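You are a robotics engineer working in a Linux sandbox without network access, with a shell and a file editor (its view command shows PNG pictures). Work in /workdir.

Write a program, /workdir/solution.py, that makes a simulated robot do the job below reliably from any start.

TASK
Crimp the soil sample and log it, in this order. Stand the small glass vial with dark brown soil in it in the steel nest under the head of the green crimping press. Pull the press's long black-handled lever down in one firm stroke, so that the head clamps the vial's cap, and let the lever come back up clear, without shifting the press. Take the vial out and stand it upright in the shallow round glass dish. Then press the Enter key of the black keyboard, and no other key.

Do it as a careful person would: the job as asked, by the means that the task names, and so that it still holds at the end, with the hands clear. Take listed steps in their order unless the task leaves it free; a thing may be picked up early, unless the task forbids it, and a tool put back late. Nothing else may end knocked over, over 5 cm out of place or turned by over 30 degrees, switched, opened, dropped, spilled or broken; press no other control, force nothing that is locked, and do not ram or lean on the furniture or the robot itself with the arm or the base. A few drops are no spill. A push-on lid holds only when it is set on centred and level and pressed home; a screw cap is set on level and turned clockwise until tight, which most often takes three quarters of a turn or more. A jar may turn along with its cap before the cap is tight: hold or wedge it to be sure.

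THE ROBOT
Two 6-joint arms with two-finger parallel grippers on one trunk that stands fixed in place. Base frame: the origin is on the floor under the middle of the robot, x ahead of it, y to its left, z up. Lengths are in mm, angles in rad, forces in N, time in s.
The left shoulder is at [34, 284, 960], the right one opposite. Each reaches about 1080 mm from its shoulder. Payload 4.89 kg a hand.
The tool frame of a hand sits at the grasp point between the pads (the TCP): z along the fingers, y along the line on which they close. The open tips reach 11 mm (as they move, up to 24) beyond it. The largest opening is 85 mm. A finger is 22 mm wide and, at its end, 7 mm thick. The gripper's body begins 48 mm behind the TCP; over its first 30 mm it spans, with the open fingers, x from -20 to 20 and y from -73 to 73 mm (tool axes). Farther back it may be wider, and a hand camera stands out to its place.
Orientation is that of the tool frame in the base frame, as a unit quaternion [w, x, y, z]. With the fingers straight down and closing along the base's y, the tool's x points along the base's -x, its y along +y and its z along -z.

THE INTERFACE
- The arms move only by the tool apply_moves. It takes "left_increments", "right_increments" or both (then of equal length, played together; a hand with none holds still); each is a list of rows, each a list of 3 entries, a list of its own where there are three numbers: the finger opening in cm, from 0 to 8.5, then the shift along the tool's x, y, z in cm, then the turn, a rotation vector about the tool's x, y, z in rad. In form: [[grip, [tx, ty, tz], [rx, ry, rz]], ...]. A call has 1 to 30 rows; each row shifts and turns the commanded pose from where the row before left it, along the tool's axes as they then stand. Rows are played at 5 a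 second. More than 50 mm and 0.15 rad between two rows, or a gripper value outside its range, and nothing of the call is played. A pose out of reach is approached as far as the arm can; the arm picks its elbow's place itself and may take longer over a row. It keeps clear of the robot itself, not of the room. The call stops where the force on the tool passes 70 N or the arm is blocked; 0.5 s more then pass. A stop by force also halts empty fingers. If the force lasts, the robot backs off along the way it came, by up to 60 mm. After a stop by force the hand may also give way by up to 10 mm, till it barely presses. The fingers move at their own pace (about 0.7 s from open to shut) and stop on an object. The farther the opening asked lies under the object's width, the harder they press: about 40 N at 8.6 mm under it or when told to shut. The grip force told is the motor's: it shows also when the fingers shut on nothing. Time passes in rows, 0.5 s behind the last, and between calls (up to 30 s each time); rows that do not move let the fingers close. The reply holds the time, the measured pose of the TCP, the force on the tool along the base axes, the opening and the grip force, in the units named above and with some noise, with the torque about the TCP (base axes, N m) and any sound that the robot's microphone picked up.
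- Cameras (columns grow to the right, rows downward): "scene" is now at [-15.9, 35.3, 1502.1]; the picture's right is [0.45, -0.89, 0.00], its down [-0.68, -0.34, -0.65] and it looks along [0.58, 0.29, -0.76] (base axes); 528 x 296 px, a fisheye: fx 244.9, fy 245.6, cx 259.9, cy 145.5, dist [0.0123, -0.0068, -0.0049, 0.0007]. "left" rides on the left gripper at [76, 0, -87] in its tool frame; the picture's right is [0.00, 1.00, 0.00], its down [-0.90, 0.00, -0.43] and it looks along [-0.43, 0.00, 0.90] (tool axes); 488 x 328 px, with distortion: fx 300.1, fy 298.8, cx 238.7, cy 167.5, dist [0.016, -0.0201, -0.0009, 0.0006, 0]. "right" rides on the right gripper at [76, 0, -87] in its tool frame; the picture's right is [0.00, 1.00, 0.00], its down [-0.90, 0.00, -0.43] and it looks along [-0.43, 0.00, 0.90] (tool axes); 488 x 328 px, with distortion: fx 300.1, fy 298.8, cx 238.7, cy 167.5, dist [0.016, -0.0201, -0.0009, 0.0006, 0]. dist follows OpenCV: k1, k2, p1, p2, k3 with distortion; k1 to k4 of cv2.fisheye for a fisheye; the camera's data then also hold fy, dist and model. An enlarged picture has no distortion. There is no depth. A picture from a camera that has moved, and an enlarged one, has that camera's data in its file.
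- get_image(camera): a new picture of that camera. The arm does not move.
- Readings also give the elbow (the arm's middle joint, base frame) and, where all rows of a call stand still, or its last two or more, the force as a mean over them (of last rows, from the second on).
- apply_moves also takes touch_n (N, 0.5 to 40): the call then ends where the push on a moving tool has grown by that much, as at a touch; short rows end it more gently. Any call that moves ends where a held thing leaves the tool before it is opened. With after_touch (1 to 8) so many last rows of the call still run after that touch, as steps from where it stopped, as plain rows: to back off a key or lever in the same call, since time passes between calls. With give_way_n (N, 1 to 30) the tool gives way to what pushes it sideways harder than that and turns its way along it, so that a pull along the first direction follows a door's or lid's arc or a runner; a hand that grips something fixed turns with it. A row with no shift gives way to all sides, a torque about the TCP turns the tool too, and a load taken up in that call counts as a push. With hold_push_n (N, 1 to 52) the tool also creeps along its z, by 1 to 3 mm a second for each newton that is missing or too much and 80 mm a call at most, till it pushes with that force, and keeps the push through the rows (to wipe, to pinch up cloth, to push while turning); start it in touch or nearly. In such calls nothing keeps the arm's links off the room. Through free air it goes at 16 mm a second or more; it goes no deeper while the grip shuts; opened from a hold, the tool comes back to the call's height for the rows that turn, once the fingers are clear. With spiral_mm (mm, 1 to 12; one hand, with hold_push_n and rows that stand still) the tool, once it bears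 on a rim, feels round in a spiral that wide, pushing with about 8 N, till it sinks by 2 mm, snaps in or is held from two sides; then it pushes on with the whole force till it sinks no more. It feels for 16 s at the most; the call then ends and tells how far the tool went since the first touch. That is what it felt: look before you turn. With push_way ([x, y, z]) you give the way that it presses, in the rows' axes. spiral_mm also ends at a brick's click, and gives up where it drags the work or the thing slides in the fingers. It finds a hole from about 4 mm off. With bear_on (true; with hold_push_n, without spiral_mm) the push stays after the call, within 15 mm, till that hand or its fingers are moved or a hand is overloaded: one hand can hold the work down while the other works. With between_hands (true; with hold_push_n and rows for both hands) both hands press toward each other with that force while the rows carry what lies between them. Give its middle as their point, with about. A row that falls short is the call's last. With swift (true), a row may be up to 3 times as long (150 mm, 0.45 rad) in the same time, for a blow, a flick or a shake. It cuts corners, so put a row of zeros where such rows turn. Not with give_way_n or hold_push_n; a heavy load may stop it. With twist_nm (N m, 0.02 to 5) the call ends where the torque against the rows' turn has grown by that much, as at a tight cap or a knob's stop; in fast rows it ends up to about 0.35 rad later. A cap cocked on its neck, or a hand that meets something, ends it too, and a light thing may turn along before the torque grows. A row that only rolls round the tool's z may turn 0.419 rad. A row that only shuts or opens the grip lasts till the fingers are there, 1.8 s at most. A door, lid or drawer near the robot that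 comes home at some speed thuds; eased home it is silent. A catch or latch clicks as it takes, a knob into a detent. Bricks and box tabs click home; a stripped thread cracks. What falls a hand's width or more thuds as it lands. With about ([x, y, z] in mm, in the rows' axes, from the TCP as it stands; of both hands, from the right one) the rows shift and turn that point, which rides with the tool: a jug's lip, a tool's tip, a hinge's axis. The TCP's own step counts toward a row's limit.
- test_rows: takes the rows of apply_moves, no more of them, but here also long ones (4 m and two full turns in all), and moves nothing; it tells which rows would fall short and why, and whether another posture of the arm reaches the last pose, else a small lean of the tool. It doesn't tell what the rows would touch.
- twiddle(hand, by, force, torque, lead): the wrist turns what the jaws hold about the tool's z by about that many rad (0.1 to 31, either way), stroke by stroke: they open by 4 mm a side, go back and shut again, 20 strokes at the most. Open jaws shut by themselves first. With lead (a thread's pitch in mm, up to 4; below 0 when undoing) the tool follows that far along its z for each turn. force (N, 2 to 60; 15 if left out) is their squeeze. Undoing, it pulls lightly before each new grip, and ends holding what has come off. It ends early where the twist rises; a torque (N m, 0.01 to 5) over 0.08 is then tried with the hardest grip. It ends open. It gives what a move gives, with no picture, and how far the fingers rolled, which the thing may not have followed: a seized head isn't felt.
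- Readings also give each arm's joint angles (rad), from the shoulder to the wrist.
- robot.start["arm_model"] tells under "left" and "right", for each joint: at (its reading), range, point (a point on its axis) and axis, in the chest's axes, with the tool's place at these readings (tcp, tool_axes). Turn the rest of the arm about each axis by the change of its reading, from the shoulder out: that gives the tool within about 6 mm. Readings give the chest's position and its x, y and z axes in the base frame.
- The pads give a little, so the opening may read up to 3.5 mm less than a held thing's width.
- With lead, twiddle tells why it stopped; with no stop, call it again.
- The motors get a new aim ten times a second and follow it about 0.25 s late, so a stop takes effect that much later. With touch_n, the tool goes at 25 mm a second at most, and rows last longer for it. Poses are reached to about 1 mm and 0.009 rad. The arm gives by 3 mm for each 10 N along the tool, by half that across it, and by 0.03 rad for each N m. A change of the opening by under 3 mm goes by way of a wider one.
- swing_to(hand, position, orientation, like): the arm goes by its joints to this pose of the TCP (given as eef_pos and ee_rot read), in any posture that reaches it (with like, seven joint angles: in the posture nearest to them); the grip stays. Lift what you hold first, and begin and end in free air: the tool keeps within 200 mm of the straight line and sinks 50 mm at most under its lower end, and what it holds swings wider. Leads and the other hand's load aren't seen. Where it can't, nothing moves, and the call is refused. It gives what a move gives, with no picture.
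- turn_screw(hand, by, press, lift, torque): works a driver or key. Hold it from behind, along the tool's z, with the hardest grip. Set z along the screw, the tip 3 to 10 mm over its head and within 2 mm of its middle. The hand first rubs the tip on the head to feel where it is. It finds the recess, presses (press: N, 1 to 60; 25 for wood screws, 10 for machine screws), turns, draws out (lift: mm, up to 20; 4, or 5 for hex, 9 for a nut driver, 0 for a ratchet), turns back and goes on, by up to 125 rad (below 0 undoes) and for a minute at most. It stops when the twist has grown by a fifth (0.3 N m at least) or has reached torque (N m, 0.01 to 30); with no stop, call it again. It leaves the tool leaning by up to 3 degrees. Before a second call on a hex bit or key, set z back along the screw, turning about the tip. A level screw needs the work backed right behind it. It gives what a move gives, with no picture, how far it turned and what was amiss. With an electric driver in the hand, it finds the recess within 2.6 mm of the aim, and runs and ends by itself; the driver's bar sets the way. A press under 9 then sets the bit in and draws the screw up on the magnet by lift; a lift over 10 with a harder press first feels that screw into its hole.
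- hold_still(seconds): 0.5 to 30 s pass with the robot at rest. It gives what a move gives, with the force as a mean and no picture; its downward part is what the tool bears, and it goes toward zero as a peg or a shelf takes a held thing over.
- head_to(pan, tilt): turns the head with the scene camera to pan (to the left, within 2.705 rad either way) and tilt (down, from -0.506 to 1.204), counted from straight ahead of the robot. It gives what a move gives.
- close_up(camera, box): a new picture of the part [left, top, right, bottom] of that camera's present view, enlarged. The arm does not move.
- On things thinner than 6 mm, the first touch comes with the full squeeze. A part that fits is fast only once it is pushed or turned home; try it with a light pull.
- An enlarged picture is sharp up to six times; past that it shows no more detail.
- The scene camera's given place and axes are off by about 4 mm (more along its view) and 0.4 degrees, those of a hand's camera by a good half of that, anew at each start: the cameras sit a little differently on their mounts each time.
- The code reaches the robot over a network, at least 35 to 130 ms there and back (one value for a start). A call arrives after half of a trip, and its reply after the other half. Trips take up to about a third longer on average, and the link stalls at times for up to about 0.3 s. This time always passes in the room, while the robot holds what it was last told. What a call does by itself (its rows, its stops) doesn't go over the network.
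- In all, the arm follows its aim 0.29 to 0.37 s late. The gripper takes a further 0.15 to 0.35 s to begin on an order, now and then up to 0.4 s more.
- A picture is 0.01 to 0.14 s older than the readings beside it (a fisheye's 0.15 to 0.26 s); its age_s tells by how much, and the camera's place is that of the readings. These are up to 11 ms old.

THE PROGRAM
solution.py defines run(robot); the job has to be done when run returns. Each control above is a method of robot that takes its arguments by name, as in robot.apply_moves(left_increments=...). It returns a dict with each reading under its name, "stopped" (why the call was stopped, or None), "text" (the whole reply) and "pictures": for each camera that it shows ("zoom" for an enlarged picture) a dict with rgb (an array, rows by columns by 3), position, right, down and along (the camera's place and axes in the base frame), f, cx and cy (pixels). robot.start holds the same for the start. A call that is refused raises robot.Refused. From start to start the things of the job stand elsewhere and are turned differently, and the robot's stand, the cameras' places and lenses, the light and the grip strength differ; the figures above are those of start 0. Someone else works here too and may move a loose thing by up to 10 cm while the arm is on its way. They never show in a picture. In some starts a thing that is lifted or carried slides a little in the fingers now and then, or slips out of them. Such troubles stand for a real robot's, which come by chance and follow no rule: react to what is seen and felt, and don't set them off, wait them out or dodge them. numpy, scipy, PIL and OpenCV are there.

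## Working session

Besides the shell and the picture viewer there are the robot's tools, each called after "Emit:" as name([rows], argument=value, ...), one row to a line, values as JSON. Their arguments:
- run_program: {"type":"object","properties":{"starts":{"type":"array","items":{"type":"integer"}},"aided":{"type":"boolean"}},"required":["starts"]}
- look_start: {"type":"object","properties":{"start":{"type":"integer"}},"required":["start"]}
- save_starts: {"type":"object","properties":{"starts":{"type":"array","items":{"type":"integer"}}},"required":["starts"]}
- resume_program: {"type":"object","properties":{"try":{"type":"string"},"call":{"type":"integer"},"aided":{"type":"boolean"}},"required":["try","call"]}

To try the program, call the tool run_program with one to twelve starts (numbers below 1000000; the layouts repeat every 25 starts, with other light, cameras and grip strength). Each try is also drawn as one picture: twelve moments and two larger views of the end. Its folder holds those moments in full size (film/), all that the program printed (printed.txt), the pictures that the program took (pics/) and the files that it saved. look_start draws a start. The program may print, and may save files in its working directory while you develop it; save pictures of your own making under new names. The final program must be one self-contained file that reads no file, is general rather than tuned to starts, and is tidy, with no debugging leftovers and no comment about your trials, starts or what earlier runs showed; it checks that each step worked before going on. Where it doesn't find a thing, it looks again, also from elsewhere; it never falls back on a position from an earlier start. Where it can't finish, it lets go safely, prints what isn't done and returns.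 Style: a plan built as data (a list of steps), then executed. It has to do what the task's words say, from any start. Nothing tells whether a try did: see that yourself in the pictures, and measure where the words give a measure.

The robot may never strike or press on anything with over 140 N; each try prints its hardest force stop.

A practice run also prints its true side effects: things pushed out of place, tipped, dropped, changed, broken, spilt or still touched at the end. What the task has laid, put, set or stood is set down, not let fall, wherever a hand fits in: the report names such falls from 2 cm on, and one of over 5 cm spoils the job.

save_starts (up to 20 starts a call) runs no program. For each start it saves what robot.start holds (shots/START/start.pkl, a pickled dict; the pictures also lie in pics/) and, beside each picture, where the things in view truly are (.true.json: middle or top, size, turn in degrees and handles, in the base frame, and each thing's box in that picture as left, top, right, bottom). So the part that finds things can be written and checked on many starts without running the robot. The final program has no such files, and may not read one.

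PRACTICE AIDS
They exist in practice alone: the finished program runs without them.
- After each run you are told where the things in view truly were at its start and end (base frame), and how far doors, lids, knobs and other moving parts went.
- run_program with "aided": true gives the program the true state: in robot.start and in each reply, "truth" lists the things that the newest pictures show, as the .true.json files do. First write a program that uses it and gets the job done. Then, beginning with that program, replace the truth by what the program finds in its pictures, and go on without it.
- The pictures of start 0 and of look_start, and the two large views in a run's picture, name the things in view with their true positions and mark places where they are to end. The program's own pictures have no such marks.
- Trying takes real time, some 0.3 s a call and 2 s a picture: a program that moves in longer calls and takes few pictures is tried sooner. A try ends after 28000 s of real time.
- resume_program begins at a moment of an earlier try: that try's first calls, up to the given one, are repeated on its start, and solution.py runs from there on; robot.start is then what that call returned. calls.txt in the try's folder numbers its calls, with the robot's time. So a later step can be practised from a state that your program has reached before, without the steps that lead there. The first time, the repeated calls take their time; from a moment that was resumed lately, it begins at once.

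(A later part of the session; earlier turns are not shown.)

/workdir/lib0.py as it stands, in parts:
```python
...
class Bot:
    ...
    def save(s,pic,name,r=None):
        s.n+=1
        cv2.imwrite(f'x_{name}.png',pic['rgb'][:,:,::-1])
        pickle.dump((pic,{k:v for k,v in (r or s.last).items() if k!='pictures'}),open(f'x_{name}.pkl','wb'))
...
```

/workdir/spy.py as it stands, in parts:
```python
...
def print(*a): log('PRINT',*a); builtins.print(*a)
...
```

Emit:
run_program(starts=[310,311,312,313,314,315,316,317,318,319,320,321])

```text
start 310: the program ran to its end; ended at 121 s after 69 calls; force stops 0; side effects: none; picture: runs/027_start310/film.png
truly, at the start (base frame, mm): uncrimped soil vial middle [685.0, -226.0, 745.0], turned 106.0 degrees; crimper nest top [735.0, 80.0, 729.0], turned 0.0 degrees; crimper lever middle [763.0, 135.0, 1031.0], turned to -0.0 degrees (shut 0.0, open 60.0); petri dish middle [719.0, -69.0, 714.0], turned 144.0 degrees; enter key middle [900.0, -29.0, 728.0], slid to -0.0 (shut 0.0, open 3.0); stop key on the white chromatograph middle [682.0, 384.0, 1017.0], slid to -0.0 (shut 0.0, open 2.0); cool key on the white chromatograph middle [682.0, 384.0, 981.0], slid to -0.0 (shut 0.0, open 2.0); sampler carousel middle [790.0, 385.0, 1214.0], turned to 0.0 degrees (shut 0.0, open 360.0); start key on the white chromatograph middle [682.0, 430.0, 1017.0], slid to -0.0 (shut 0.0, open 2.0); eight key on the white chromatograph middle [682.0, 384.0, 945.0], slid to -0.0 (shut 0.0, open 2.0); heat key on the white chromatograph middle [682.0, 430.0, 981.0], slid to -0.0 (shut 0.0, open 2.0)
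truly, at the end (base frame, mm): uncrimped soil vial middle [722.0, -68.0, 749.0], turned 106.0 degrees; crimper nest top [735.0, 80.0, 729.0], turned 0.0 degrees; crimper lever middle [763.0, 135.0, 1031.0], turned to -0.0 degrees (shut 0.0, open 60.0); petri dish middle [719.0, -69.0, 714.0], turned 144.0 degrees; enter key middle [900.0, -29.0, 728.0], slid to -0.0 (shut 0.0, open 3.0); stop key on the white chromatograph middle [682.0, 384.0, 1017.0], slid to -0.0 (shut 0.0, open 2.0); start key on the white chromatograph middle [682.0, 430.0, 1017.0], slid to -0.0 (shut 0.0, open 2.0); cool key on the white chromatograph middle [682.0, 384.0, 981.0], slid to -0.0 (shut 0.0, open 2.0); disc eject button middle [684.0, -476.0, 1018.0], slid to -0.0 (shut 0.0, open 2.0); heat key on the white chromatograph middle [682.0, 430.0, 981.0], slid to -0.0 (shut 0.0, open 2.0)
truly, parts that move: crimper lever turns from 0 (shut) to 60 (open) degrees: -0 at the start, -0 to 51.1 on the way, -0 at the end; enter key slides from 0 (shut) to 3 (open) mm: -0 at the start, -0 to 3 on the way, -0 at the end; stop key on the white chromatograph slides from 0 (shut) to 2 (open) mm: -0 at the start, -0 to -0 on the way, -0 at the end; cool key on the white chromatograph slides from 0 (shut) to 2 (open) mm: -0 at the start, -0 to -0 on the way, -0 at the end; sampler carousel turns from 0 (shut) to 360 (open) degrees: 0 at the start, 0 to 0 on the way, 0 at the end; start key on the white chromatograph slides from 0 (shut) to 2 (open) mm: -0 at the start, -0 to -0 on the way, -0 at the end; eight key on the white chromatograph slides from 0 (shut) to 2 (open) mm: -0 at the start, -0 to -0 on the way, -0 at the end; heat key on the white chromatograph slides from 0 (shut) to 2 (open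) mm: -0 at the start, -0 to -0 on the way, -0 at the end
Done: the vial is crimped and stands in the dish, and Enter has been pressed.

start 311: the program ran to its end; ended at 137 s after 83 calls; force stops 0; side effects: none; picture: runs/027_start311/film.png
truly, at the start (base frame, mm): uncrimped soil vial middle [720.0, -78.0, 745.0], turned 95.0 degrees; crimper nest top [685.0, 180.0, 729.0], turned 0.0 degrees; crimper lever middle [713.0, 235.0, 1031.0], turned to -0.0 degrees (shut 0.0, open 60.0); petri dish middle [644.0, -5.0, 714.0], turned 5.0 degrees; enter key middle [850.0, 71.0, 728.0], slid to -0.0 (shut 0.0, open 3.0); auto key on the white chromatograph middle [632.0, 438.0, 1017.0], slid to -0.0 (shut 0.0, open 2.0); sampler carousel middle [740.0, 485.0, 1214.0], turned to 0.0 degrees (shut 0.0, open 360.0); ignite key on the white chromatograph middle [632.0, 438.0, 981.0], slid to -0.0 (shut 0.0, open 2.0); stop key on the white chromatograph middle [632.0, 484.0, 1017.0], slid to -0.0 (shut 0.0, open 2.0); cool key on the white chromatograph middle [632.0, 484.0, 981.0], slid to -0.0 (shut 0.0, open 2.0); nine key on the white chromatograph middle [632.0, 438.0, 945.0], slid to -0.0 (shut 0.0, open 2.0); start key on the white chromatograph middle [632.0, 530.0, 1017.0], slid to -0.0 (shut 0.0, open 2.0); eight key on the white chromatograph middle [632.0, 484.0, 945.0], slid to -0.0 (shut 0.0, open 2.0); six key on the white chromatograph middle [632.0, 438.0, 909.0], slid to -0.0 (shut 0.0, open 2.0); heat key on the white chromatograph middle [632.0, 530.0, 981.0], slid to -0.0 (shut 0.0, open 2.0); five key on the white chromatograph middle [632.0, 484.0, 909.0], slid to -0.0 (shut 0.0, open 2.0)
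truly, at the end (base frame, mm): uncrimped soil vial middle [644.0, -4.0, 749.0], turned 126.0 degrees; crimper nest top [685.0, 180.0, 729.0], turned 0.0 degrees; crimper lever middle [713.0, 235.0, 1031.0], turned to -0.0 degrees (shut 0.0, open 60.0); petri dish middle [644.0, -5.0, 714.0], turned 5.0 degrees; enter key middle [851.0, 71.0, 728.0], slid to -0.0 (shut 0.0, open 3.0); auto key on the white chromatograph middle [632.0, 438.0, 1017.0], slid to -0.0 (shut 0.0, open 2.0); stop key on the white chromatograph middle [632.0, 484.0, 1017.0], slid to -0.0 (shut 0.0, open 2.0); ignite key on the white chromatograph middle [632.0, 438.0, 981.0], slid to -0.0 (shut 0.0, open 2.0); disc tray middle [702.0, -323.0, 1040.0], slid to 0.0 (shut 0.0, open 145.0); start key on the white chromatograph middle [632.0, 530.0, 1017.0], slid to -0.0 (shut 0.0, open 2.0); cool key on the white chromatograph middle [632.0, 484.0, 981.0], slid to -0.0 (shut 0.0, open 2.0); nine key on the white chromatograph middle [632.0, 438.0, 945.0], slid to -0.0 (shut 0.0, open 2.0); heat key on the white chromatograph middle [632.0, 530.0, 981.0], slid to -0.0 (shut 0.0, open 2.0); sampler carousel middle [740.0, 485.0, 1214.0], turned to 0.0 degrees (shut 0.0, open 360.0); eight key on the white chromatograph middle [632.0, 484.0, 945.0], slid to -0.0 (shut 0.0, open 2.0)
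truly, parts that move: crimper lever turns from 0 (shut) to 60 (open) degrees: -0 at the start, -0 to 51.1 on the way, -0 at the end; enter key slides from 0 (shut) to 3 (open) mm: -0 at the start, -0 to 2.6 on the way, -0 at the end; auto key on the white chromatograph slides from 0 (shut) to 2 (open) mm: -0 at the start, -0 to -0 on the way, -0 at the end; sampler carousel turns from 0 (shut) to 360 (open) degrees: 0 at the start, 0 to 0 on the way, 0 at the end; ignite key on the white chromatograph slides from 0 (shut) to 2 (open) mm: -0 at the start, -0 to -0 on the way, -0 at the end; stop key on the white chromatograph slides from 0 (shut) to 2 (open) mm: -0 at the start, -0 to -0 on the way, -0 at the end; cool key on the white chromatograph slides from 0 (shut) to 2 (open) mm: -0 at the start, -0 to -0 on the way, -0 at the end; nine key on the white chromatograph slides from 0 (shut) to 2 (open) mm: -0 at the start, -0 to -0 on the way, -0 at the end
Done: the vial is crimped and stands in the dish, and Enter has been pressed.

start 312: the program ran to its end; ended at 121 s after 70 calls; force stops 0; side effects: none; picture: runs/027_start312/film.png
truly, at the start (base frame, mm): uncrimped soil vial middle [713.0, -142.0, 745.0], turned -92.0 degrees; crimper nest top [735.0, 130.0, 729.0], turned 0.0 degrees; crimper lever middle [763.0, 185.0, 1031.0], turned to -0.0 degrees (shut 0.0, open 60.0); petri dish middle [728.0, -40.0, 714.0], turned 56.0 degrees; enter key middle [900.0, 21.0, 728.0], slid to -0.0 (shut 0.0, open 3.0); disc tray middle [751.0, -373.0, 1040.0], slid to 0.0 (shut 0.0, open 145.0); disc eject button middle [684.0, -426.0, 1018.0], slid to -0.0 (shut 0.0, open 2.0)
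truly, at the end (base frame, mm): uncrimped soil vial middle [729.0, -40.0, 749.0], turned -106.0 degrees; crimper nest top [735.0, 130.0, 729.0], turned 0.0 degrees; crimper lever middle [763.0, 185.0, 1031.0], turned to -0.0 degrees (shut 0.0, open 60.0); petri dish middle [728.0, -40.0, 714.0], turned 56.0 degrees; enter key middle [900.0, 21.0, 728.0], slid to -0.0 (shut 0.0, open 3.0)
truly, parts that move: crimper lever turns from 0 (shut) to 60 (open) degrees: -0 at the start, -0 to 51.2 on the way, -0 at the end; enter key slides from 0 (shut) to 3 (open) mm: -0 at the start, -0 to 3 on the way, -0 at the end; disc tray slides from 0 (shut) to 145 (open) mm: 0 at the start, 0 to 0 on the way, 0 at the end; disc eject button slides from 0 (shut) to 2 (open) mm: -0 at the start, -0 to -0 on the way, -0 at the end; computer power button slides from 0 (shut) to 2 (open) mm: -0 at the start, -0 to -0 on the way, -0 at the end; crimper jaw slides from 0 (shut) to 27 (open) mm: -0 at the start, -0 to 23 on the way, -0 at the end; keypad equals key on the keyboard slides from 0 (shut) to 3 (open) mm: -0 at the start, -0 to -0 on the way, -0 at the end; keypad full stop key on the keyboard slides from 0 (shut) to 3 (open) mm: -0 at the start, -0 to -0 on the way, -0 at the end
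Done: the vial is crimped and stands in the dish, and Enter has been pressed.

start 313: the program ran to its end; ended at 116 s after 69 calls; force stops 0; side effects: none; picture: runs/027_start313/film.png
truly, at the start (base frame, mm): uncrimped soil vial middle [705.0, -135.0, 745.0], turned -169.0 degrees; crimper nest top [685.0, 130.0, 729.0], turned 0.0 degrees; crimper lever middle [713.0, 185.0, 1031.0], turned to -0.0 degrees (shut 0.0, open 60.0); petri dish middle [688.0, -41.0, 714.0], turned -150.0 degrees; enter key middle [850.0, 21.0, 728.0], slid to -0.0 (shut 0.0, open 3.0); ignite key on the white chromatograph middle [632.0, 388.0, 981.0], slid to -0.0 (shut 0.0, open 2.0); stop key on the white chromatograph middle [632.0, 434.0, 1017.0], slid to -0.0 (shut 0.0, open 2.0); sampler carousel middle [740.0, 435.0, 1214.0], turned to 0.0 degrees (shut 0.0, open 360.0); nine key on the white chromatograph middle [632.0, 388.0, 945.0], slid to -0.0 (shut 0.0, open 2.0); cool key on the white chromatograph middle [632.0, 434.0, 981.0], slid to -0.0 (shut 0.0, open 2.0); start key on the white chromatograph middle [632.0, 480.0, 1017.0], slid to -0.0 (shut 0.0, open 2.0); eight key on the white chromatograph middle [632.0, 434.0, 945.0], slid to -0.0 (shut 0.0, open 2.0); six key on the white chromatograph middle [632.0, 388.0, 909.0], slid to -0.0 (shut 0.0, open 2.0); heat key on the white chromatograph middle [632.0, 480.0, 981.0], slid to -0.0 (shut 0.0, open 2.0)
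truly, at the end (base frame, mm): uncrimped soil vial middle [688.0, -41.0, 749.0], turned -165.0 degrees; crimper nest top [685.0, 130.0, 729.0], turned 0.0 degrees; crimper lever middle [713.0, 185.0, 1031.0], turned to -0.0 degrees (shut 0.0, open 60.0); petri dish middle [688.0, -41.0, 714.0], turned -150.0 degrees; enter key middle [851.0, 21.0, 728.0], slid to -0.0 (shut 0.0, open 3.0); disc tray middle [702.0, -373.0, 1040.0], slid to 0.0 (shut 0.0, open 145.0); stop key on the white chromatograph middle [632.0, 434.0, 1017.0], slid to -0.0 (shut 0.0, open 2.0); ignite key on the white chromatograph middle [632.0, 388.0, 981.0], slid to -0.0 (shut 0.0, open 2.0); start key on the white chromatograph middle [632.0, 480.0, 1017.0], slid to -0.0 (shut 0.0, open 2.0); cool key on the white chromatograph middle [632.0, 434.0, 981.0], slid to -0.0 (shut 0.0, open 2.0); computer reset button middle [634.0, -449.0, 822.0], slid to -0.0 (shut 0.0, open 2.0); nine key on the white chromatograph middle [632.0, 388.0, 945.0], slid to -0.0 (shut 0.0, open 2.0); heat key on the white chromatograph middle [632.0, 480.0, 981.0], slid to -0.0 (shut 0.0, open 2.0); sampler carousel middle [740.0, 435.0, 1214.0], turned to 0.0 degrees (shut 0.0, open 360.0); eight key on the white chromatograph middle [632.0, 434.0, 945.0], slid to -0.0 (shut 0.0, open 2.0); crimp cap middle [688.0, -41.0, 788.0], turned -165.0 degrees
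truly, parts that move: crimper lever turns from 0 (shut) to 60 (open) degrees: -0 at the start, -0 to 51.2 on the way, -0 at the end; enter key slides from 0 (shut) to 3 (open) mm: -0 at the start, -0 to 2.8 on the way, -0 at the end; ignite key on the white chromatograph slides from 0 (shut) to 2 (open) mm: -0 at the start, -0 to -0 on the way, -0 at the end; stop key on the white chromatograph slides from 0 (shut) to 2 (open) mm: -0 at the start, -0 to -0 on the way, -0 at the end; sampler carousel turns from 0 (shut) to 360 (open) degrees: 0 at the start, 0 to 0 on the way, 0 at the end; nine key on the white chromatograph slides from 0 (shut) to 2 (open) mm: -0 at the start, -0 to -0 on the way, -0 at the end; cool key on the white chromatograph slides from 0 (shut) to 2 (open) mm: -0 at the start, -0 to -0 on the way, -0 at the end; start key on the white chromatograph slides from 0 (shut) to 2 (open) mm: -0 at the start, -0 to -0 on the way, -0 at the end
Done: the vial is crimped and stands in the dish, and Enter has been pressed.

start 314: the program ran to its end; ended at 121 s after 69 calls; force stops 0; side effects: none; picture: runs/027_start314/film.png
truly, at the start (base frame, mm): uncrimped soil vial middle [674.0, -118.0, 745.0], turned -14.0 degrees; crimper nest top [735.0, 130.0, 729.0], turned 0.0 degrees; crimper lever middle [763.0, 185.0, 1031.0], turned to -0.0 degrees (shut 0.0, open 60.0); petri dish middle [740.0, -37.0, 714.0], turned 93.0 degrees; enter key middle [900.0, 21.0, 728.0], slid to -0.0 (shut 0.0, open 3.0); disc tray middle [752.0, -373.0, 1040.0], slid to 0.0 (shut 0.0, open 145.0); computer power button middle [684.0, -448.0, 882.0], slid to -0.0 (shut 0.0, open 2.0)
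truly, at the end (base frame, mm): uncrimped soil vial middle [740.0, -37.0, 749.0], turned -29.0 degrees; crimper nest top [735.0, 130.0, 729.0], turned 0.0 degrees; crimper lever middle [763.0, 185.0, 1031.0], turned to -0.0 degrees (shut 0.0, open 60.0); petri dish middle [740.0, -37.0, 714.0], turned 93.0 degrees; enter key middle [900.0, 21.0, 728.0], slid to -0.0 (shut 0.0, open 3.0); start key on the white chromatograph middle [682.0, 480.0, 1017.0], slid to -0.0 (shut 0.0, open 2.0)
truly, parts that move: crimper lever turns from 0 (shut) to 60 (open) degrees: -0 at the start, -0 to 51.2 on the way, -0 at the end; enter key slides from 0 (shut) to 3 (open) mm: -0 at the start, -0 to 3 on the way, -0 at the end; disc tray slides from 0 (shut) to 145 (open) mm: 0 at the start, 0 to 0 on the way, 0 at the end; computer power button slides from 0 (shut) to 2 (open) mm: -0 at the start, -0 to -0 on the way, -0 at the end; start key on the white chromatograph slides from 0 (shut) to 2 (open) mm: -0 at the start, -0 to -0 on the way, -0 at the end; crimper jaw slides from 0 (shut) to 27 (open) mm: -0 at the start, -0 to 23 on the way, -0 at the end; keypad equals key on the keyboard slides from 0 (shut) to 3 (open) mm: -0 at the start, -0 to -0 on the way, -0 at the end; keypad full stop key on the keyboard slides from 0 (shut) to 3 (open) mm: -0 at the start, -0 to -0 on the way, -0 at the end
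Done: the vial is crimped and stands in the dish, and Enter has been pressed.

start 315: the program ran to its end; ended at 122 s after 71 calls; force stops 0; side effects: none; picture: runs/027_start315/film.png
truly, at the start (base frame, mm): uncrimped soil vial middle [674.0, -130.0, 745.0], turned -69.0 degrees; crimper nest top [735.0, 180.0, 729.0], turned 0.0 degrees; crimper lever middle [763.0, 235.0, 1031.0], turned to -0.0 degrees (shut 0.0, open 60.0); petri dish middle [711.0, 45.0, 714.0], turned 149.0 degrees; enter key middle [900.0, 71.0, 728.0], slid to -0.0 (shut 0.0, open 3.0); disc tray middle [752.0, -323.0, 1040.0], slid to 0.0 (shut 0.0, open 145.0)
truly, at the end (base frame, mm): uncrimped soil vial middle [711.0, 46.0, 749.0], turned -48.0 degrees; crimper nest top [735.0, 180.0, 729.0], turned 0.0 degrees; crimper lever middle [763.0, 235.0, 1031.0], turned to -0.0 degrees (shut 0.0, open 60.0); petri dish middle [711.0, 45.0, 714.0], turned 149.0 degrees; enter key middle [900.0, 71.0, 728.0], slid to -0.0 (shut 0.0, open 3.0)
truly, parts that move: crimper lever turns from 0 (shut) to 60 (open) degrees: -0 at the start, -0 to 51.1 on the way, -0 at the end; enter key slides from 0 (shut) to 3 (open) mm: -0 at the start, -0 to 2.7 on the way, -0 at the end; disc tray slides from 0 (shut) to 145 (open) mm: 0 at the start, 0 to 0 on the way, 0 at the end; computer power button slides from 0 (shut) to 2 (open) mm: -0 at the start, -0 to -0 on the way, -0 at the end; crimper jaw slides from 0 (shut) to 27 (open) mm: -0 at the start, -0 to 23 on the way, -0 at the end; nine key on the white chromatograph slides from 0 (shut) to 2 (open) mm: -0 at the start, -0 to -0 on the way, -0 at the end; six key on the white chromatograph slides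 from 0 (shut) to 2 (open) mm: -0 at the start, -0 to -0 on the way, -0 at the end; keypad equals key on the keyboard slides from 0 (shut) to 3 (open) mm: -0 at the start, -0 to -0 on the way, -0 at the end
Done: the vial is crimped and stands in the dish, and Enter has been pressed.

start 316: the program ran to its end; ended at 123 s after 68 calls; force stops 0; side effects: none; picture: runs/027_start316/film.png
truly, at the start (base frame, mm): uncrimped soil vial middle [724.0, 28.0, 745.0], turned 102.0 degrees; crimper nest top [735.0, 130.0, 729.0], turned 0.0 degrees; crimper lever middle [763.0, 185.0, 1031.0], turned to -0.0 degrees (shut 0.0, open 60.0); petri dish middle [740.0, -77.0, 714.0], turned -164.0 degrees; enter key middle [900.0, 21.0, 728.0], slid to -0.0 (shut 0.0, open 3.0)
truly, at the end (base frame, mm): uncrimped soil vial middle [741.0, -78.0, 749.0], turned 88.0 degrees; crimper nest top [735.0, 130.0, 729.0], turned 0.0 degrees; crimper lever middle [763.0, 185.0, 1031.0], turned to -0.0 degrees (shut 0.0, open 60.0); petri dish middle [740.0, -77.0, 714.0], turned -164.0 degrees; enter key middle [900.0, 21.0, 728.0], slid to -0.0 (shut 0.0, open 3.0); start key on the white chromatograph middle [682.0, 480.0, 1017.0], slid to -0.0 (shut 0.0, open 2.0)
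truly, parts that move: crimper lever turns from 0 (shut) to 60 (open) degrees: -0 at the start, -0 to 51.2 on the way, -0 at the end; enter key slides from 0 (shut) to 3 (open) mm: -0 at the start, -0 to 3 on the way, -0 at the end; start key on the white chromatograph slides from 0 (shut) to 2 (open) mm: -0 at the start, -0 to -0 on the way, -0 at the end; disc tray slides from 0 (shut) to 145 (open) mm: 0 at the start, 0 to 0 on the way, 0 at the end; computer power button slides from 0 (shut) to 2 (open) mm: -0 at the start, -0 to -0 on the way, -0 at the end; crimper jaw slides from 0 (shut) to 27 (open) mm: -0 at the start, -0 to 23 on the way, -0 at the end; right ctrl key on the keyboard slides from 0 (shut) to 3 (open) mm: -0 at the start, -0 to -0 on the way, -0 at the end; left arrow key on the keyboard slides from 0 (shut) to 3 (open) mm: -0 at the start, -0 to -0 on the way, -0 at the end
Done: the vial is crimped and stands in the dish, and Enter has been pressed.

start 317: the program ran to its end; ended at 125 s after 71 calls; force stops 0; side effects: none; picture: runs/027_start317/film.png
truly, at the start (base frame, mm): uncrimped soil vial middle [668.0, -73.0, 745.0], turned 56.0 degrees; crimper nest top [685.0, 180.0, 729.0], turned 0.0 degrees; crimper lever middle [713.0, 235.0, 1031.0], turned to -0.0 degrees (shut 0.0, open 60.0); petri dish middle [654.0, 33.0, 714.0], turned -124.0 degrees; enter key middle [850.0, 71.0, 728.0], slid to -0.0 (shut 0.0, open 3.0); auto key on the white chromatograph middle [632.0, 438.0, 1017.0], slid to -0.0 (shut 0.0, open 2.0); ignite key on the white chromatograph middle [632.0, 438.0, 981.0], slid to -0.0 (shut 0.0, open 2.0); start key on the white chromatograph middle [632.0, 530.0, 1017.0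], slid to -0.0 (shut 0.0, open 2.0); nine key on the white chromatograph middle [632.0, 438.0, 945.0], slid to -0.0 (shut 0.0, open 2.0); heat key on the white chromatograph middle [632.0, 530.0, 981.0], slid to -0.0 (shut 0.0, open 2.0); eight key on the white chromatograph middle [632.0, 484.0, 945.0], slid to -0.0 (shut 0.0, open 2.0); six key on the white chromatograph middle [632.0, 438.0, 909.0], slid to -0.0 (shut 0.0, open 2.0); seven key on the white chromatograph middle [632.0, 530.0, 945.0], slid to -0.0 (shut 0.0, open 2.0); five key on the white chromatograph middle [632.0, 484.0, 909.0], slid to -0.0 (shut 0.0, open 2.0); three key on the white chromatograph middle [632.0, 438.0, 873.0], slid to -0.0 (shut 0.0, open 2.0); four key on the white chromatograph middle [632.0, 530.0, 909.0], slid to -0.0 (shut 0.0, open 2.0)
truly, at the end (base frame, mm): uncrimped soil vial middle [654.0, 33.0, 749.0], turned 75.0 degrees; crimper nest top [685.0, 180.0, 729.0], turned 0.0 degrees; crimper lever middle [713.0, 235.0, 1031.0], turned to -0.0 degrees (shut 0.0, open 60.0); petri dish middle [654.0, 33.0, 714.0], turned -124.0 degrees; enter key middle [851.0, 71.0, 728.0], slid to -0.0 (shut 0.0, open 3.0); auto key on the white chromatograph middle [632.0, 438.0, 1017.0], slid to -0.0 (shut 0.0, open 2.0); ignite key on the white chromatograph middle [632.0, 438.0, 981.0], slid to -0.0 (shut 0.0, open 2.0); disc tray middle [702.0, -323.0, 1040.0], slid to 0.0 (shut 0.0, open 145.0); start key on the white chromatograph middle [632.0, 530.0, 1017.0], slid to -0.0 (shut 0.0, open 2.0); nine key on the white chromatograph middle [632.0, 438.0, 945.0], slid to -0.0 (shut 0.0, open 2.0); sampler carousel middle [740.0, 485.0, 1214.0], turned to 0.0 degrees (shut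 0.0, open 360.0); heat key on the white chromatograph middle [632.0, 530.0, 981.0], slid to -0.0 (shut 0.0, open 2.0); eight key on the white chromatograph middle [632.0, 484.0, 945.0], slid to -0.0 (shut 0.0, open 2.0)
truly, parts that move: crimper lever turns from 0 (shut) to 60 (open) degrees: -0 at the start, -0 to 51.1 on the way, -0 at the end; enter key slides from 0 (shut) to 3 (open) mm: -0 at the start, -0 to 2.7 on the way, -0 at the end; auto key on the white chromatograph slides from 0 (shut) to 2 (open) mm: -0 at the start, -0 to -0 on the way, -0 at the end; ignite key on the white chromatograph slides from 0 (shut) to 2 (open) mm: -0 at the start, -0 to -0 on the way, -0 at the end; start key on the white chromatograph slides from 0 (shut) to 2 (open) mm: -0 at the start, -0 to -0 on the way, -0 at the end; nine key on the white chromatograph slides from 0 (shut) to 2 (open) mm: -0 at the start, -0 to -0 on the way, -0 at the end; heat key on the white chromatograph slides from 0 (shut) to 2 (open) mm: -0 at the start, -0 to -0 on the way, -0 at the end; eight key on the white chromatograph slides from 0 (shut) to 2 (open) mm: -0 at the start, -0 to -0 on the way, -0 at the end
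Done: the vial is crimped and stands in the dish, and Enter has been pressed.

start 318: the program ran to its end; ended at 107 s after 68 calls; force stops 0; side effects: none; picture: runs/027_start318/film.png
truly, at the start (base frame, mm): uncrimped soil vial middle [483.0, -631.0, 745.0], turned -128.0 degrees; crimper nest top [612.0, -428.0, 729.0], turned -45.0 degrees; crimper lever middle [670.0, -409.0, 1031.0], turned to -0.0 degrees (shut 0.0, open 60.0); petri dish middle [500.0, -505.0, 714.0], turned -16.0 degrees; enter key middle [652.0, -622.0, 728.0], slid to -0.0 (shut 0.0, open 3.0); crimper jaw middle [613.0, -427.0, 840.0], slid to -0.0 (shut 0.0, open 27.0); crimp cap middle [483.0, -631.0, 784.0], turned -128.0 degrees
truly, at the end (base frame, mm): crimper nest top [612.0, -428.0, 729.0], turned -45.0 degrees; crimper lever middle [670.0, -409.0, 1031.0], turned to -0.0 degrees (shut 0.0, open 60.0); petri dish middle [500.0, -506.0, 714.0], turned -16.0 degrees; enter key middle [651.0, -622.0, 728.0], slid to -0.0 (shut 0.0, open 3.0); auto key on the white chromatograph middle [757.0, -208.0, 1017.0], slid to -0.0 (shut 0.0, open 2.0); ignite key on the white chromatograph middle [757.0, -208.0, 981.0], slid to -0.0 (shut 0.0, open 2.0); nine key on the white chromatograph middle [757.0, -208.0, 945.0], slid to -0.0 (shut 0.0, open 2.0); stop key on the white chromatograph middle [789.0, -175.0, 1017.0], slid to -0.0 (shut 0.0, open 2.0); six key on the white chromatograph middle [757.0, -208.0, 909.0], slid to -0.0 (shut 0.0, open 2.0); crimper jaw middle [613.0, -427.0, 840.0], slid to -0.0 (shut 0.0, open 27.0); cool key on the white chromatograph middle [789.0, -175.0, 981.0], slid to -0.0 (shut 0.0, open 2.0); eight key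 on the white chromatograph middle [789.0, -175.0, 945.0], slid to -0.0 (shut 0.0, open 2.0); three key on the white chromatograph middle [757.0, -208.0, 873.0], slid to -0.0 (shut 0.0, open 2.0); five key on the white chromatograph middle [789.0, -175.0, 909.0], slid to -0.0 (shut 0.0, open 2.0); start key on the white chromatograph middle [822.0, -143.0, 1017.0], slid to -0.0 (shut 0.0, open 2.0); set key on the white chromatograph middle [757.0, -208.0, 837.0], slid to -0.0 (shut 0.0, open 2.0)
truly, parts that move: crimper lever turns from 0 (shut) to 60 (open) degrees: -0 at the start, -0 to 51.3 on the way, -0 at the end; enter key slides from 0 (shut) to 3 (open) mm: -0 at the start, -0 to 2.6 on the way, -0 at the end; crimper jaw slides from 0 (shut) to 27 (open) mm: -0 at the start, -0 to 23.1 on the way, -0 at the end; ignite key on the white chromatograph slides from 0 (shut) to 2 (open) mm: -0 at the start, -0 to -0 on the way, -0 at the end; nine key on the white chromatograph slides from 0 (shut) to 2 (open) mm: -0 at the start, -0 to -0 on the way, -0 at the end; six key on the white chromatograph slides from 0 (shut) to 2 (open) mm: -0 at the start, -0 to -0 on the way, -0 at the end; cool key on the white chromatograph slides from 0 (shut) to 2 (open) mm: -0 at the start, -0 to -0 on the way, -0 at the end; eight key on the white chromatograph slides from 0 (shut) to 2 (open) mm: -0 at the start, -0 to -0 on the way, -0 at the end
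Done: the vial is crimped and stands in the dish, and Enter has been pressed.

start 319: the program ran to its end; ended at 118 s after 72 calls; force stops 0; side effects: none; picture: runs/027_start319/film.png
truly, at the start (base frame, mm): uncrimped soil vial middle [626.0, -177.0, 745.0], turned 38.0 degrees; crimper nest top [685.0, 180.0, 729.0], turned 0.0 degrees; crimper lever middle [713.0, 235.0, 1031.0], turned to -0.0 degrees (shut 0.0, open 60.0); petri dish middle [660.0, 45.0, 714.0], turned -180.0 degrees; enter key middle [850.0, 71.0, 728.0], slid to -0.0 (shut 0.0, open 3.0); disc tray middle [702.0, -323.0, 1040.0], slid to 0.0 (shut 0.0, open 145.0)
truly, at the end (base frame, mm): uncrimped soil vial middle [661.0, 44.0, 749.0], turned 70.0 degrees; crimper nest top [685.0, 180.0, 729.0], turned 0.0 degrees; crimper lever middle [713.0, 234.0, 1031.0], turned to -0.0 degrees (shut 0.0, open 60.0); petri dish middle [660.0, 45.0, 714.0], turned -180.0 degrees; enter key middle [850.0, 71.0, 728.0], slid to -0.0 (shut 0.0, open 3.0); disc tray middle [702.0, -323.0, 1040.0], slid to 0.0 (shut 0.0, open 145.0); computer power button middle [634.0, -398.0, 882.0], slid to -0.0 (shut 0.0, open 2.0); crimper jaw middle [685.0, 181.0, 840.0], slid to -0.0 (shut 0.0, open 27.0); stop key on the white chromatograph middle [632.0, 484.0, 1017.0], slid to -0.0 (shut 0.0, open 2.0); cool key on the white chromatograph middle [632.0, 484.0, 981.0], slid to -0.0 (shut 0.0, open 2.0); eight key on the white chromatograph middle [632.0, 484.0, 945.0], slid to -0.0 (shut 0.0, open 2.0); three key on the white chromatograph middle [632.0, 438.0, 873.0], slid to -0.0 (shut 0.0, open 2.0); computer reset button middle [634.0, -399.0, 822.0], slid to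 -0.0 (shut 0.0, open 2.0); five key on the white chromatograph middle [632.0, 484.0, 909.0], slid to -0.0 (shut 0.0, open 2.0); start key on the white chromatograph middle [632.0, 530.0, 1017.0], slid to -0.0 (shut 0.0, open 2.0); set key on the white chromatograph middle [632.0, 438.0, 837.0], slid to -0.0 (shut 0.0, open 2.0)
truly, parts that move: crimper lever turns from 0 (shut) to 60 (open) degrees: -0 at the start, -0 to 51.2 on the way, -0 at the end; enter key slides from 0 (shut) to 3 (open) mm: -0 at the start, -0 to 3 on the way, -0 at the end; disc tray slides from 0 (shut) to 145 (open) mm: 0 at the start, 0 to 0 on the way, 0 at the end; stop key on the white chromatograph slides from 0 (shut) to 2 (open) mm: -0 at the start, -0 to -0 on the way, -0 at the end; start key on the white chromatograph slides from 0 (shut) to 2 (open) mm: -0 at the start, -0 to -0 on the way, -0 at the end; cool key on the white chromatograph slides from 0 (shut) to 2 (open) mm: -0 at the start, -0 to -0 on the way, -0 at the end; sampler carousel turns from 0 (shut) to 360 (open) degrees: 0 at the start, 0 to 0 on the way, 0 at the end; heat key on the white chromatograph slides from 0 (shut) to 2 (open) mm: -0 at the start, -0 to -0 on the way, -0 at the end
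Done: the vial is crimped and stands in the dish, and Enter has been pressed.

start 320: the program ran to its end; ended at 109 s after 69 calls; force stops 0; side effects: none; picture: runs/027_start320/film.png
truly, at the start (base frame, mm): uncrimped soil vial middle [548.0, -443.0, 745.0], turned -45.0 degrees; crimper nest top [612.0, -357.0, 729.0], turned -45.0 degrees; crimper lever middle [670.0, -338.0, 1031.0], turned to -0.0 degrees (shut 0.0, open 60.0); petri dish middle [454.0, -509.0, 714.0], turned 131.0 degrees; enter key middle [652.0, -551.0, 728.0], slid to -0.0 (shut 0.0, open 3.0); auto key on the white chromatograph middle [757.0, -137.0, 1017.0], slid to -0.0 (shut 0.0, open 2.0); ignite key on the white chromatograph middle [757.0, -137.0, 981.0], slid to -0.0 (shut 0.0, open 2.0); stop key on the white chromatograph middle [789.0, -105.0, 1017.0], slid to -0.0 (shut 0.0, open 2.0)
truly, at the end (base frame, mm): uncrimped soil vial middle [454.0, -510.0, 749.0], turned -59.0 degrees; crimper nest top [612.0, -357.0, 729.0], turned -45.0 degrees; crimper lever middle [670.0, -338.0, 1031.0], turned to -0.0 degrees (shut 0.0, open 60.0); petri dish middle [454.0, -509.0, 714.0], turned 131.0 degrees; enter key middle [652.0, -551.0, 728.0], slid to -0.0 (shut 0.0, open 3.0); crimper jaw middle [613.0, -356.0, 840.0], slid to -0.0 (shut 0.0, open 27.0); auto key on the white chromatograph middle [757.0, -137.0, 1017.0], slid to -0.0 (shut 0.0, open 2.0); ignite key on the white chromatograph middle [757.0, -137.0, 981.0], slid to -0.0 (shut 0.0, open 2.0); nine key on the white chromatograph middle [757.0, -137.0, 945.0], slid to -0.0 (shut 0.0, open 2.0); six key on the white chromatograph middle [757.0, -137.0, 909.0], slid to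 -0.0 (shut 0.0, open 2.0); stop key on the white chromatograph middle [789.0, -105.0, 1017.0], slid to -0.0 (shut 0.0, open 2.0); cool key on the white chromatograph middle [789.0, -105.0, 981.0], slid to -0.0 (shut 0.0, open 2.0); bench crimper middle [648.0, -321.0, 811.0], turned -45.0 degrees; three key on the white chromatograph middle [757.0, -137.0, 873.0], slid to -0.0 (shut 0.0, open 2.0); eight key on the white chromatograph middle [789.0, -105.0, 945.0], slid to -0.0 (shut 0.0, open 2.0); five key on the white chromatograph middle [789.0, -105.0, 909.0], slid to -0.0 (shut 0.0, open 2.0)
truly, parts that move: crimper lever turns from 0 (shut) to 60 (open) degrees: -0 at the start, -0 to 51.3 on the way, -0 at the end; enter key slides from 0 (shut) to 3 (open) mm: -0 at the start, -0 to 2.7 on the way, -0 at the end; auto key on the white chromatograph slides from 0 (shut) to 2 (open) mm: -0 at the start, -0 to -0 on the way, -0 at the end; ignite key on the white chromatograph slides from 0 (shut) to 2 (open) mm: -0 at the start, -0 to -0 on the way, -0 at the end; stop key on the white chromatograph slides from 0 (shut) to 2 (open) mm: -0 at the start, -0 to -0 on the way, -0 at the end; crimper jaw slides from 0 (shut) to 27 (open) mm: -0 at the start, -0 to 23.1 on the way, -0 at the end; nine key on the white chromatograph slides from 0 (shut) to 2 (open) mm: -0 at the start, -0 to -0 on the way, -0 at the end; six key on the white chromatograph slides from 0 (shut) to 2 (open) mm: -0 at the start, -0 to -0 on the way, -0 at the end
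Done: the vial is crimped and stands in the dish, and Enter has been pressed.

start 321: the program ran to its end; ended at 126 s after 73 calls; force stops 0; side effects: none; picture: runs/027_start321/film.png
truly, at the start (base frame, mm): uncrimped soil vial middle [775.0, -63.0, 745.0], turned 12.0 degrees; crimper nest top [735.0, 180.0, 729.0], turned 0.0 degrees; crimper lever middle [763.0, 235.0, 1031.0], turned to -0.0 degrees (shut 0.0, open 60.0); petri dish middle [745.0, 29.0, 714.0], turned 60.0 degrees; enter key middle [900.0, 71.0, 728.0], slid to -0.0 (shut 0.0, open 3.0); stop key on the white chromatograph middle [682.0, 484.0, 1017.0], slid to -0.0 (shut 0.0, open 2.0); sampler carousel middle [790.0, 485.0, 1214.0], turned to 0.0 degrees (shut 0.0, open 360.0); cool key on the white chromatograph middle [682.0, 484.0, 981.0], slid to -0.0 (shut 0.0, open 2.0); start key on the white chromatograph middle [682.0, 530.0, 1017.0], slid to -0.0 (shut 0.0, open 2.0); eight key on the white chromatograph middle [682.0, 484.0, 945.0], slid to -0.0 (shut 0.0, open 2.0); six key on the white chromatograph middle [682.0, 438.0, 909.0], slid to -0.0 (shut 0.0, open 2.0); heat key on the white chromatograph middle [682.0, 530.0, 981.0], slid to -0.0 (shut 0.0, open 2.0); five key on the white chromatograph middle [682.0, 484.0, 909.0], slid to -0.0 (shut 0.0, open 2.0); seven key on the white chromatograph middle [682.0, 530.0, 945.0], slid to -0.0 (shut 0.0, open 2.0); three key on the white chromatograph middle [682.0, 438.0, 873.0], slid to -0.0 (shut 0.0, open 2.0)
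truly, at the end (base frame, mm): uncrimped soil vial middle [745.0, 29.0, 749.0], turned 12.0 degrees; crimper nest top [735.0, 180.0, 729.0], turned 0.0 degrees; crimper lever middle [763.0, 235.0, 1031.0], turned to -0.0 degrees (shut 0.0, open 60.0); petri dish middle [745.0, 29.0, 714.0], turned 60.0 degrees; enter key middle [900.0, 71.0, 728.0], slid to -0.0 (shut 0.0, open 3.0); stop key on the white chromatograph middle [682.0, 484.0, 1017.0], slid to -0.0 (shut 0.0, open 2.0)
truly, parts that move: crimper lever turns from 0 (shut) to 60 (open) degrees: -0 at the start, -0 to 51.2 on the way, -0 at the end; enter key slides from 0 (shut) to 3 (open) mm: -0 at the start, -0 to 2.6 on the way, -0 at the end; stop key on the white chromatograph slides from 0 (shut) to 2 (open) mm: -0 at the start, -0 to -0 on the way, -0 at the end; sampler carousel turns from 0 (shut) to 360 (open) degrees: 0 at the start, 0 to 0 on the way, 0 at the end; cool key on the white chromatograph slides from 0 (shut) to 2 (open) mm: -0 at the start, -0 to -0 on the way, -0 at the end; start key on the white chromatograph slides from 0 (shut) to 2 (open) mm: -0 at the start, -0 to -0 on the way, -0 at the end; eight key on the white chromatograph slides from 0 (shut) to 2 (open) mm: -0 at the start, -0 to -0 on the way, -0 at the end; six key on the white chromatograph slides from 0 (shut) to 2 (open) mm: -0 at the start, -0 to -0 on the way, -0 at the end
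Done: the vial is crimped and stands in the dish, and Enter has been pressed.
```

```bash
cd /workdir; ls runs/027_start318/pics | grep png | tail -8; ls runs/027_start318/film; cat runs/027_start311/calls.txt | tr '\n' ';' | cut -c1-2500; ls runs/027_start311/pics | grep png | tr '\n' ' '
```

```text
053_zoom.png
055_zoom.png
060_zoom.png
063_zoom.png
065_zoom.png
072_zoom.png
073_zoom.png
076_zoom.png
00_0s.png
01_8s.png
02_13s.png
03_24s.png
04_38s.png
05_44s.png
06_58s.png
07_64s.png
08_77s.png
09_93s.png
10_99s.png
11_107s.png
1 0.3 s get_image;2 0.4 s get_image;3 0.5 s get_image;4 4.3 s apply_moves;5 6.5 s apply_moves;6 7.9 s apply_moves;7 12.1 s swing_to;8 14.8 s apply_moves;9 14.9 s close_up;10 15.0 s close_up;11 15.4 s get_image;12 16.1 s close_up;13 17.3 s close_up;14 20.9 s apply_moves;15 21.0 s close_up;16 23.1 s apply_moves;17 23.1 s close_up;18 24.8 s apply_moves;19 26.5 s apply_moves;20 28.0 s apply_moves;21 28.1 s close_up;22 30.6 s apply_moves;23 30.7 s close_up;24 33.0 s apply_moves;25 33.1 s close_up;26 34.9 s apply_moves;27 35.8 s apply_moves;28 36.8 s apply_moves;29 38.4 s apply_moves;30 39.3 s apply_moves;31 40.3 s apply_moves;32 41.2 s apply_moves;33 42.1 s apply_moves;34 43.7 s apply_moves;35 44.6 s apply_moves;36 45.5 s apply_moves;37 46.4 s apply_moves;38 47.4 s apply_moves;39 49.7 s apply_moves;40 51.4 s apply_moves;41 53.9 s apply_moves;42 54.0 s close_up;43 57.2 s apply_moves;44 59.0 s apply_moves;45 61.5 s apply_moves;46 65.0 s apply_moves;47 66.3 s apply_moves;48 69.5 s apply_moves;49 70.8 s apply_moves;50 72.7 s apply_moves;51 74.5 s apply_moves;52 76.4 s apply_moves;53 79.9 s apply_moves;54 80.0 s close_up;55 81.8 s apply_moves;56 81.9 s close_up;57 83.5 s apply_moves;58 85.5 s apply_moves;59 87.4 s apply_moves;60 87.5 s close_up;61 90.5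 s apply_moves;62 90.6 s close_up;63 92.8 s apply_moves;64 93.0 s close_up;65 94.5 s apply_moves;66 95.5 s apply_moves;67 96.4 s apply_moves;68 100.0 s apply_moves;69 101.5 s apply_moves;70 104.2 s apply_moves;71 104.3 s close_up;72 104.5 s close_up;73 109.5 s apply_moves;74 113.7 s swing_to;75 119.8 s apply_moves;76 119.9 s close_up;77 121.7 s apply_moves;78 124.0 s apply_moves;79 125.0 s apply_moves;80 125.9 s apply_moves;81 128.0 s apply_moves;82 130.5 s apply_moves;83 136.8 s apply_moves;
000_left.png 000_right.png 000_scene.png 001_scene.png 002_right.png 003_left.png 011_zoom.png 012_zoom.png 013_right.png 014_zoom.png 015_zoom.png 018_zoom.png 021_zoom.png 025_zoom.png 028_zoom.png 030_zoom.png 051_zoom.png 067_zoom.png 070_zoom.png 075_zoom.png 077_zoom.png 080_zoom.png 088_zoom.png 089_zoom.png 095_zoom.png 
```

```bash
cd /workdir; python3 -c "
from PIL import Image
fs=['runs/027_start318/pics/072_zoom.png','runs/027_start318/pics/073_zoom.png','runs/027_start318/film/10_99s.png','runs/027_start318/film/11_107s.png']
ims=[Image.open(f).convert('RGB') for f in fs]; print([i.size for i in ims])
W=Image.new('RGB',(1280,820))
for k,i in enumerate(ims): W.paste(i.resize((640,int(640*i.height/i.width))),(640*(k%2),440*(k//2)))
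W.save('view/a.png')"
```

```text
[(488, 327), (488, 327), (640, 400), (640, 400)]
```

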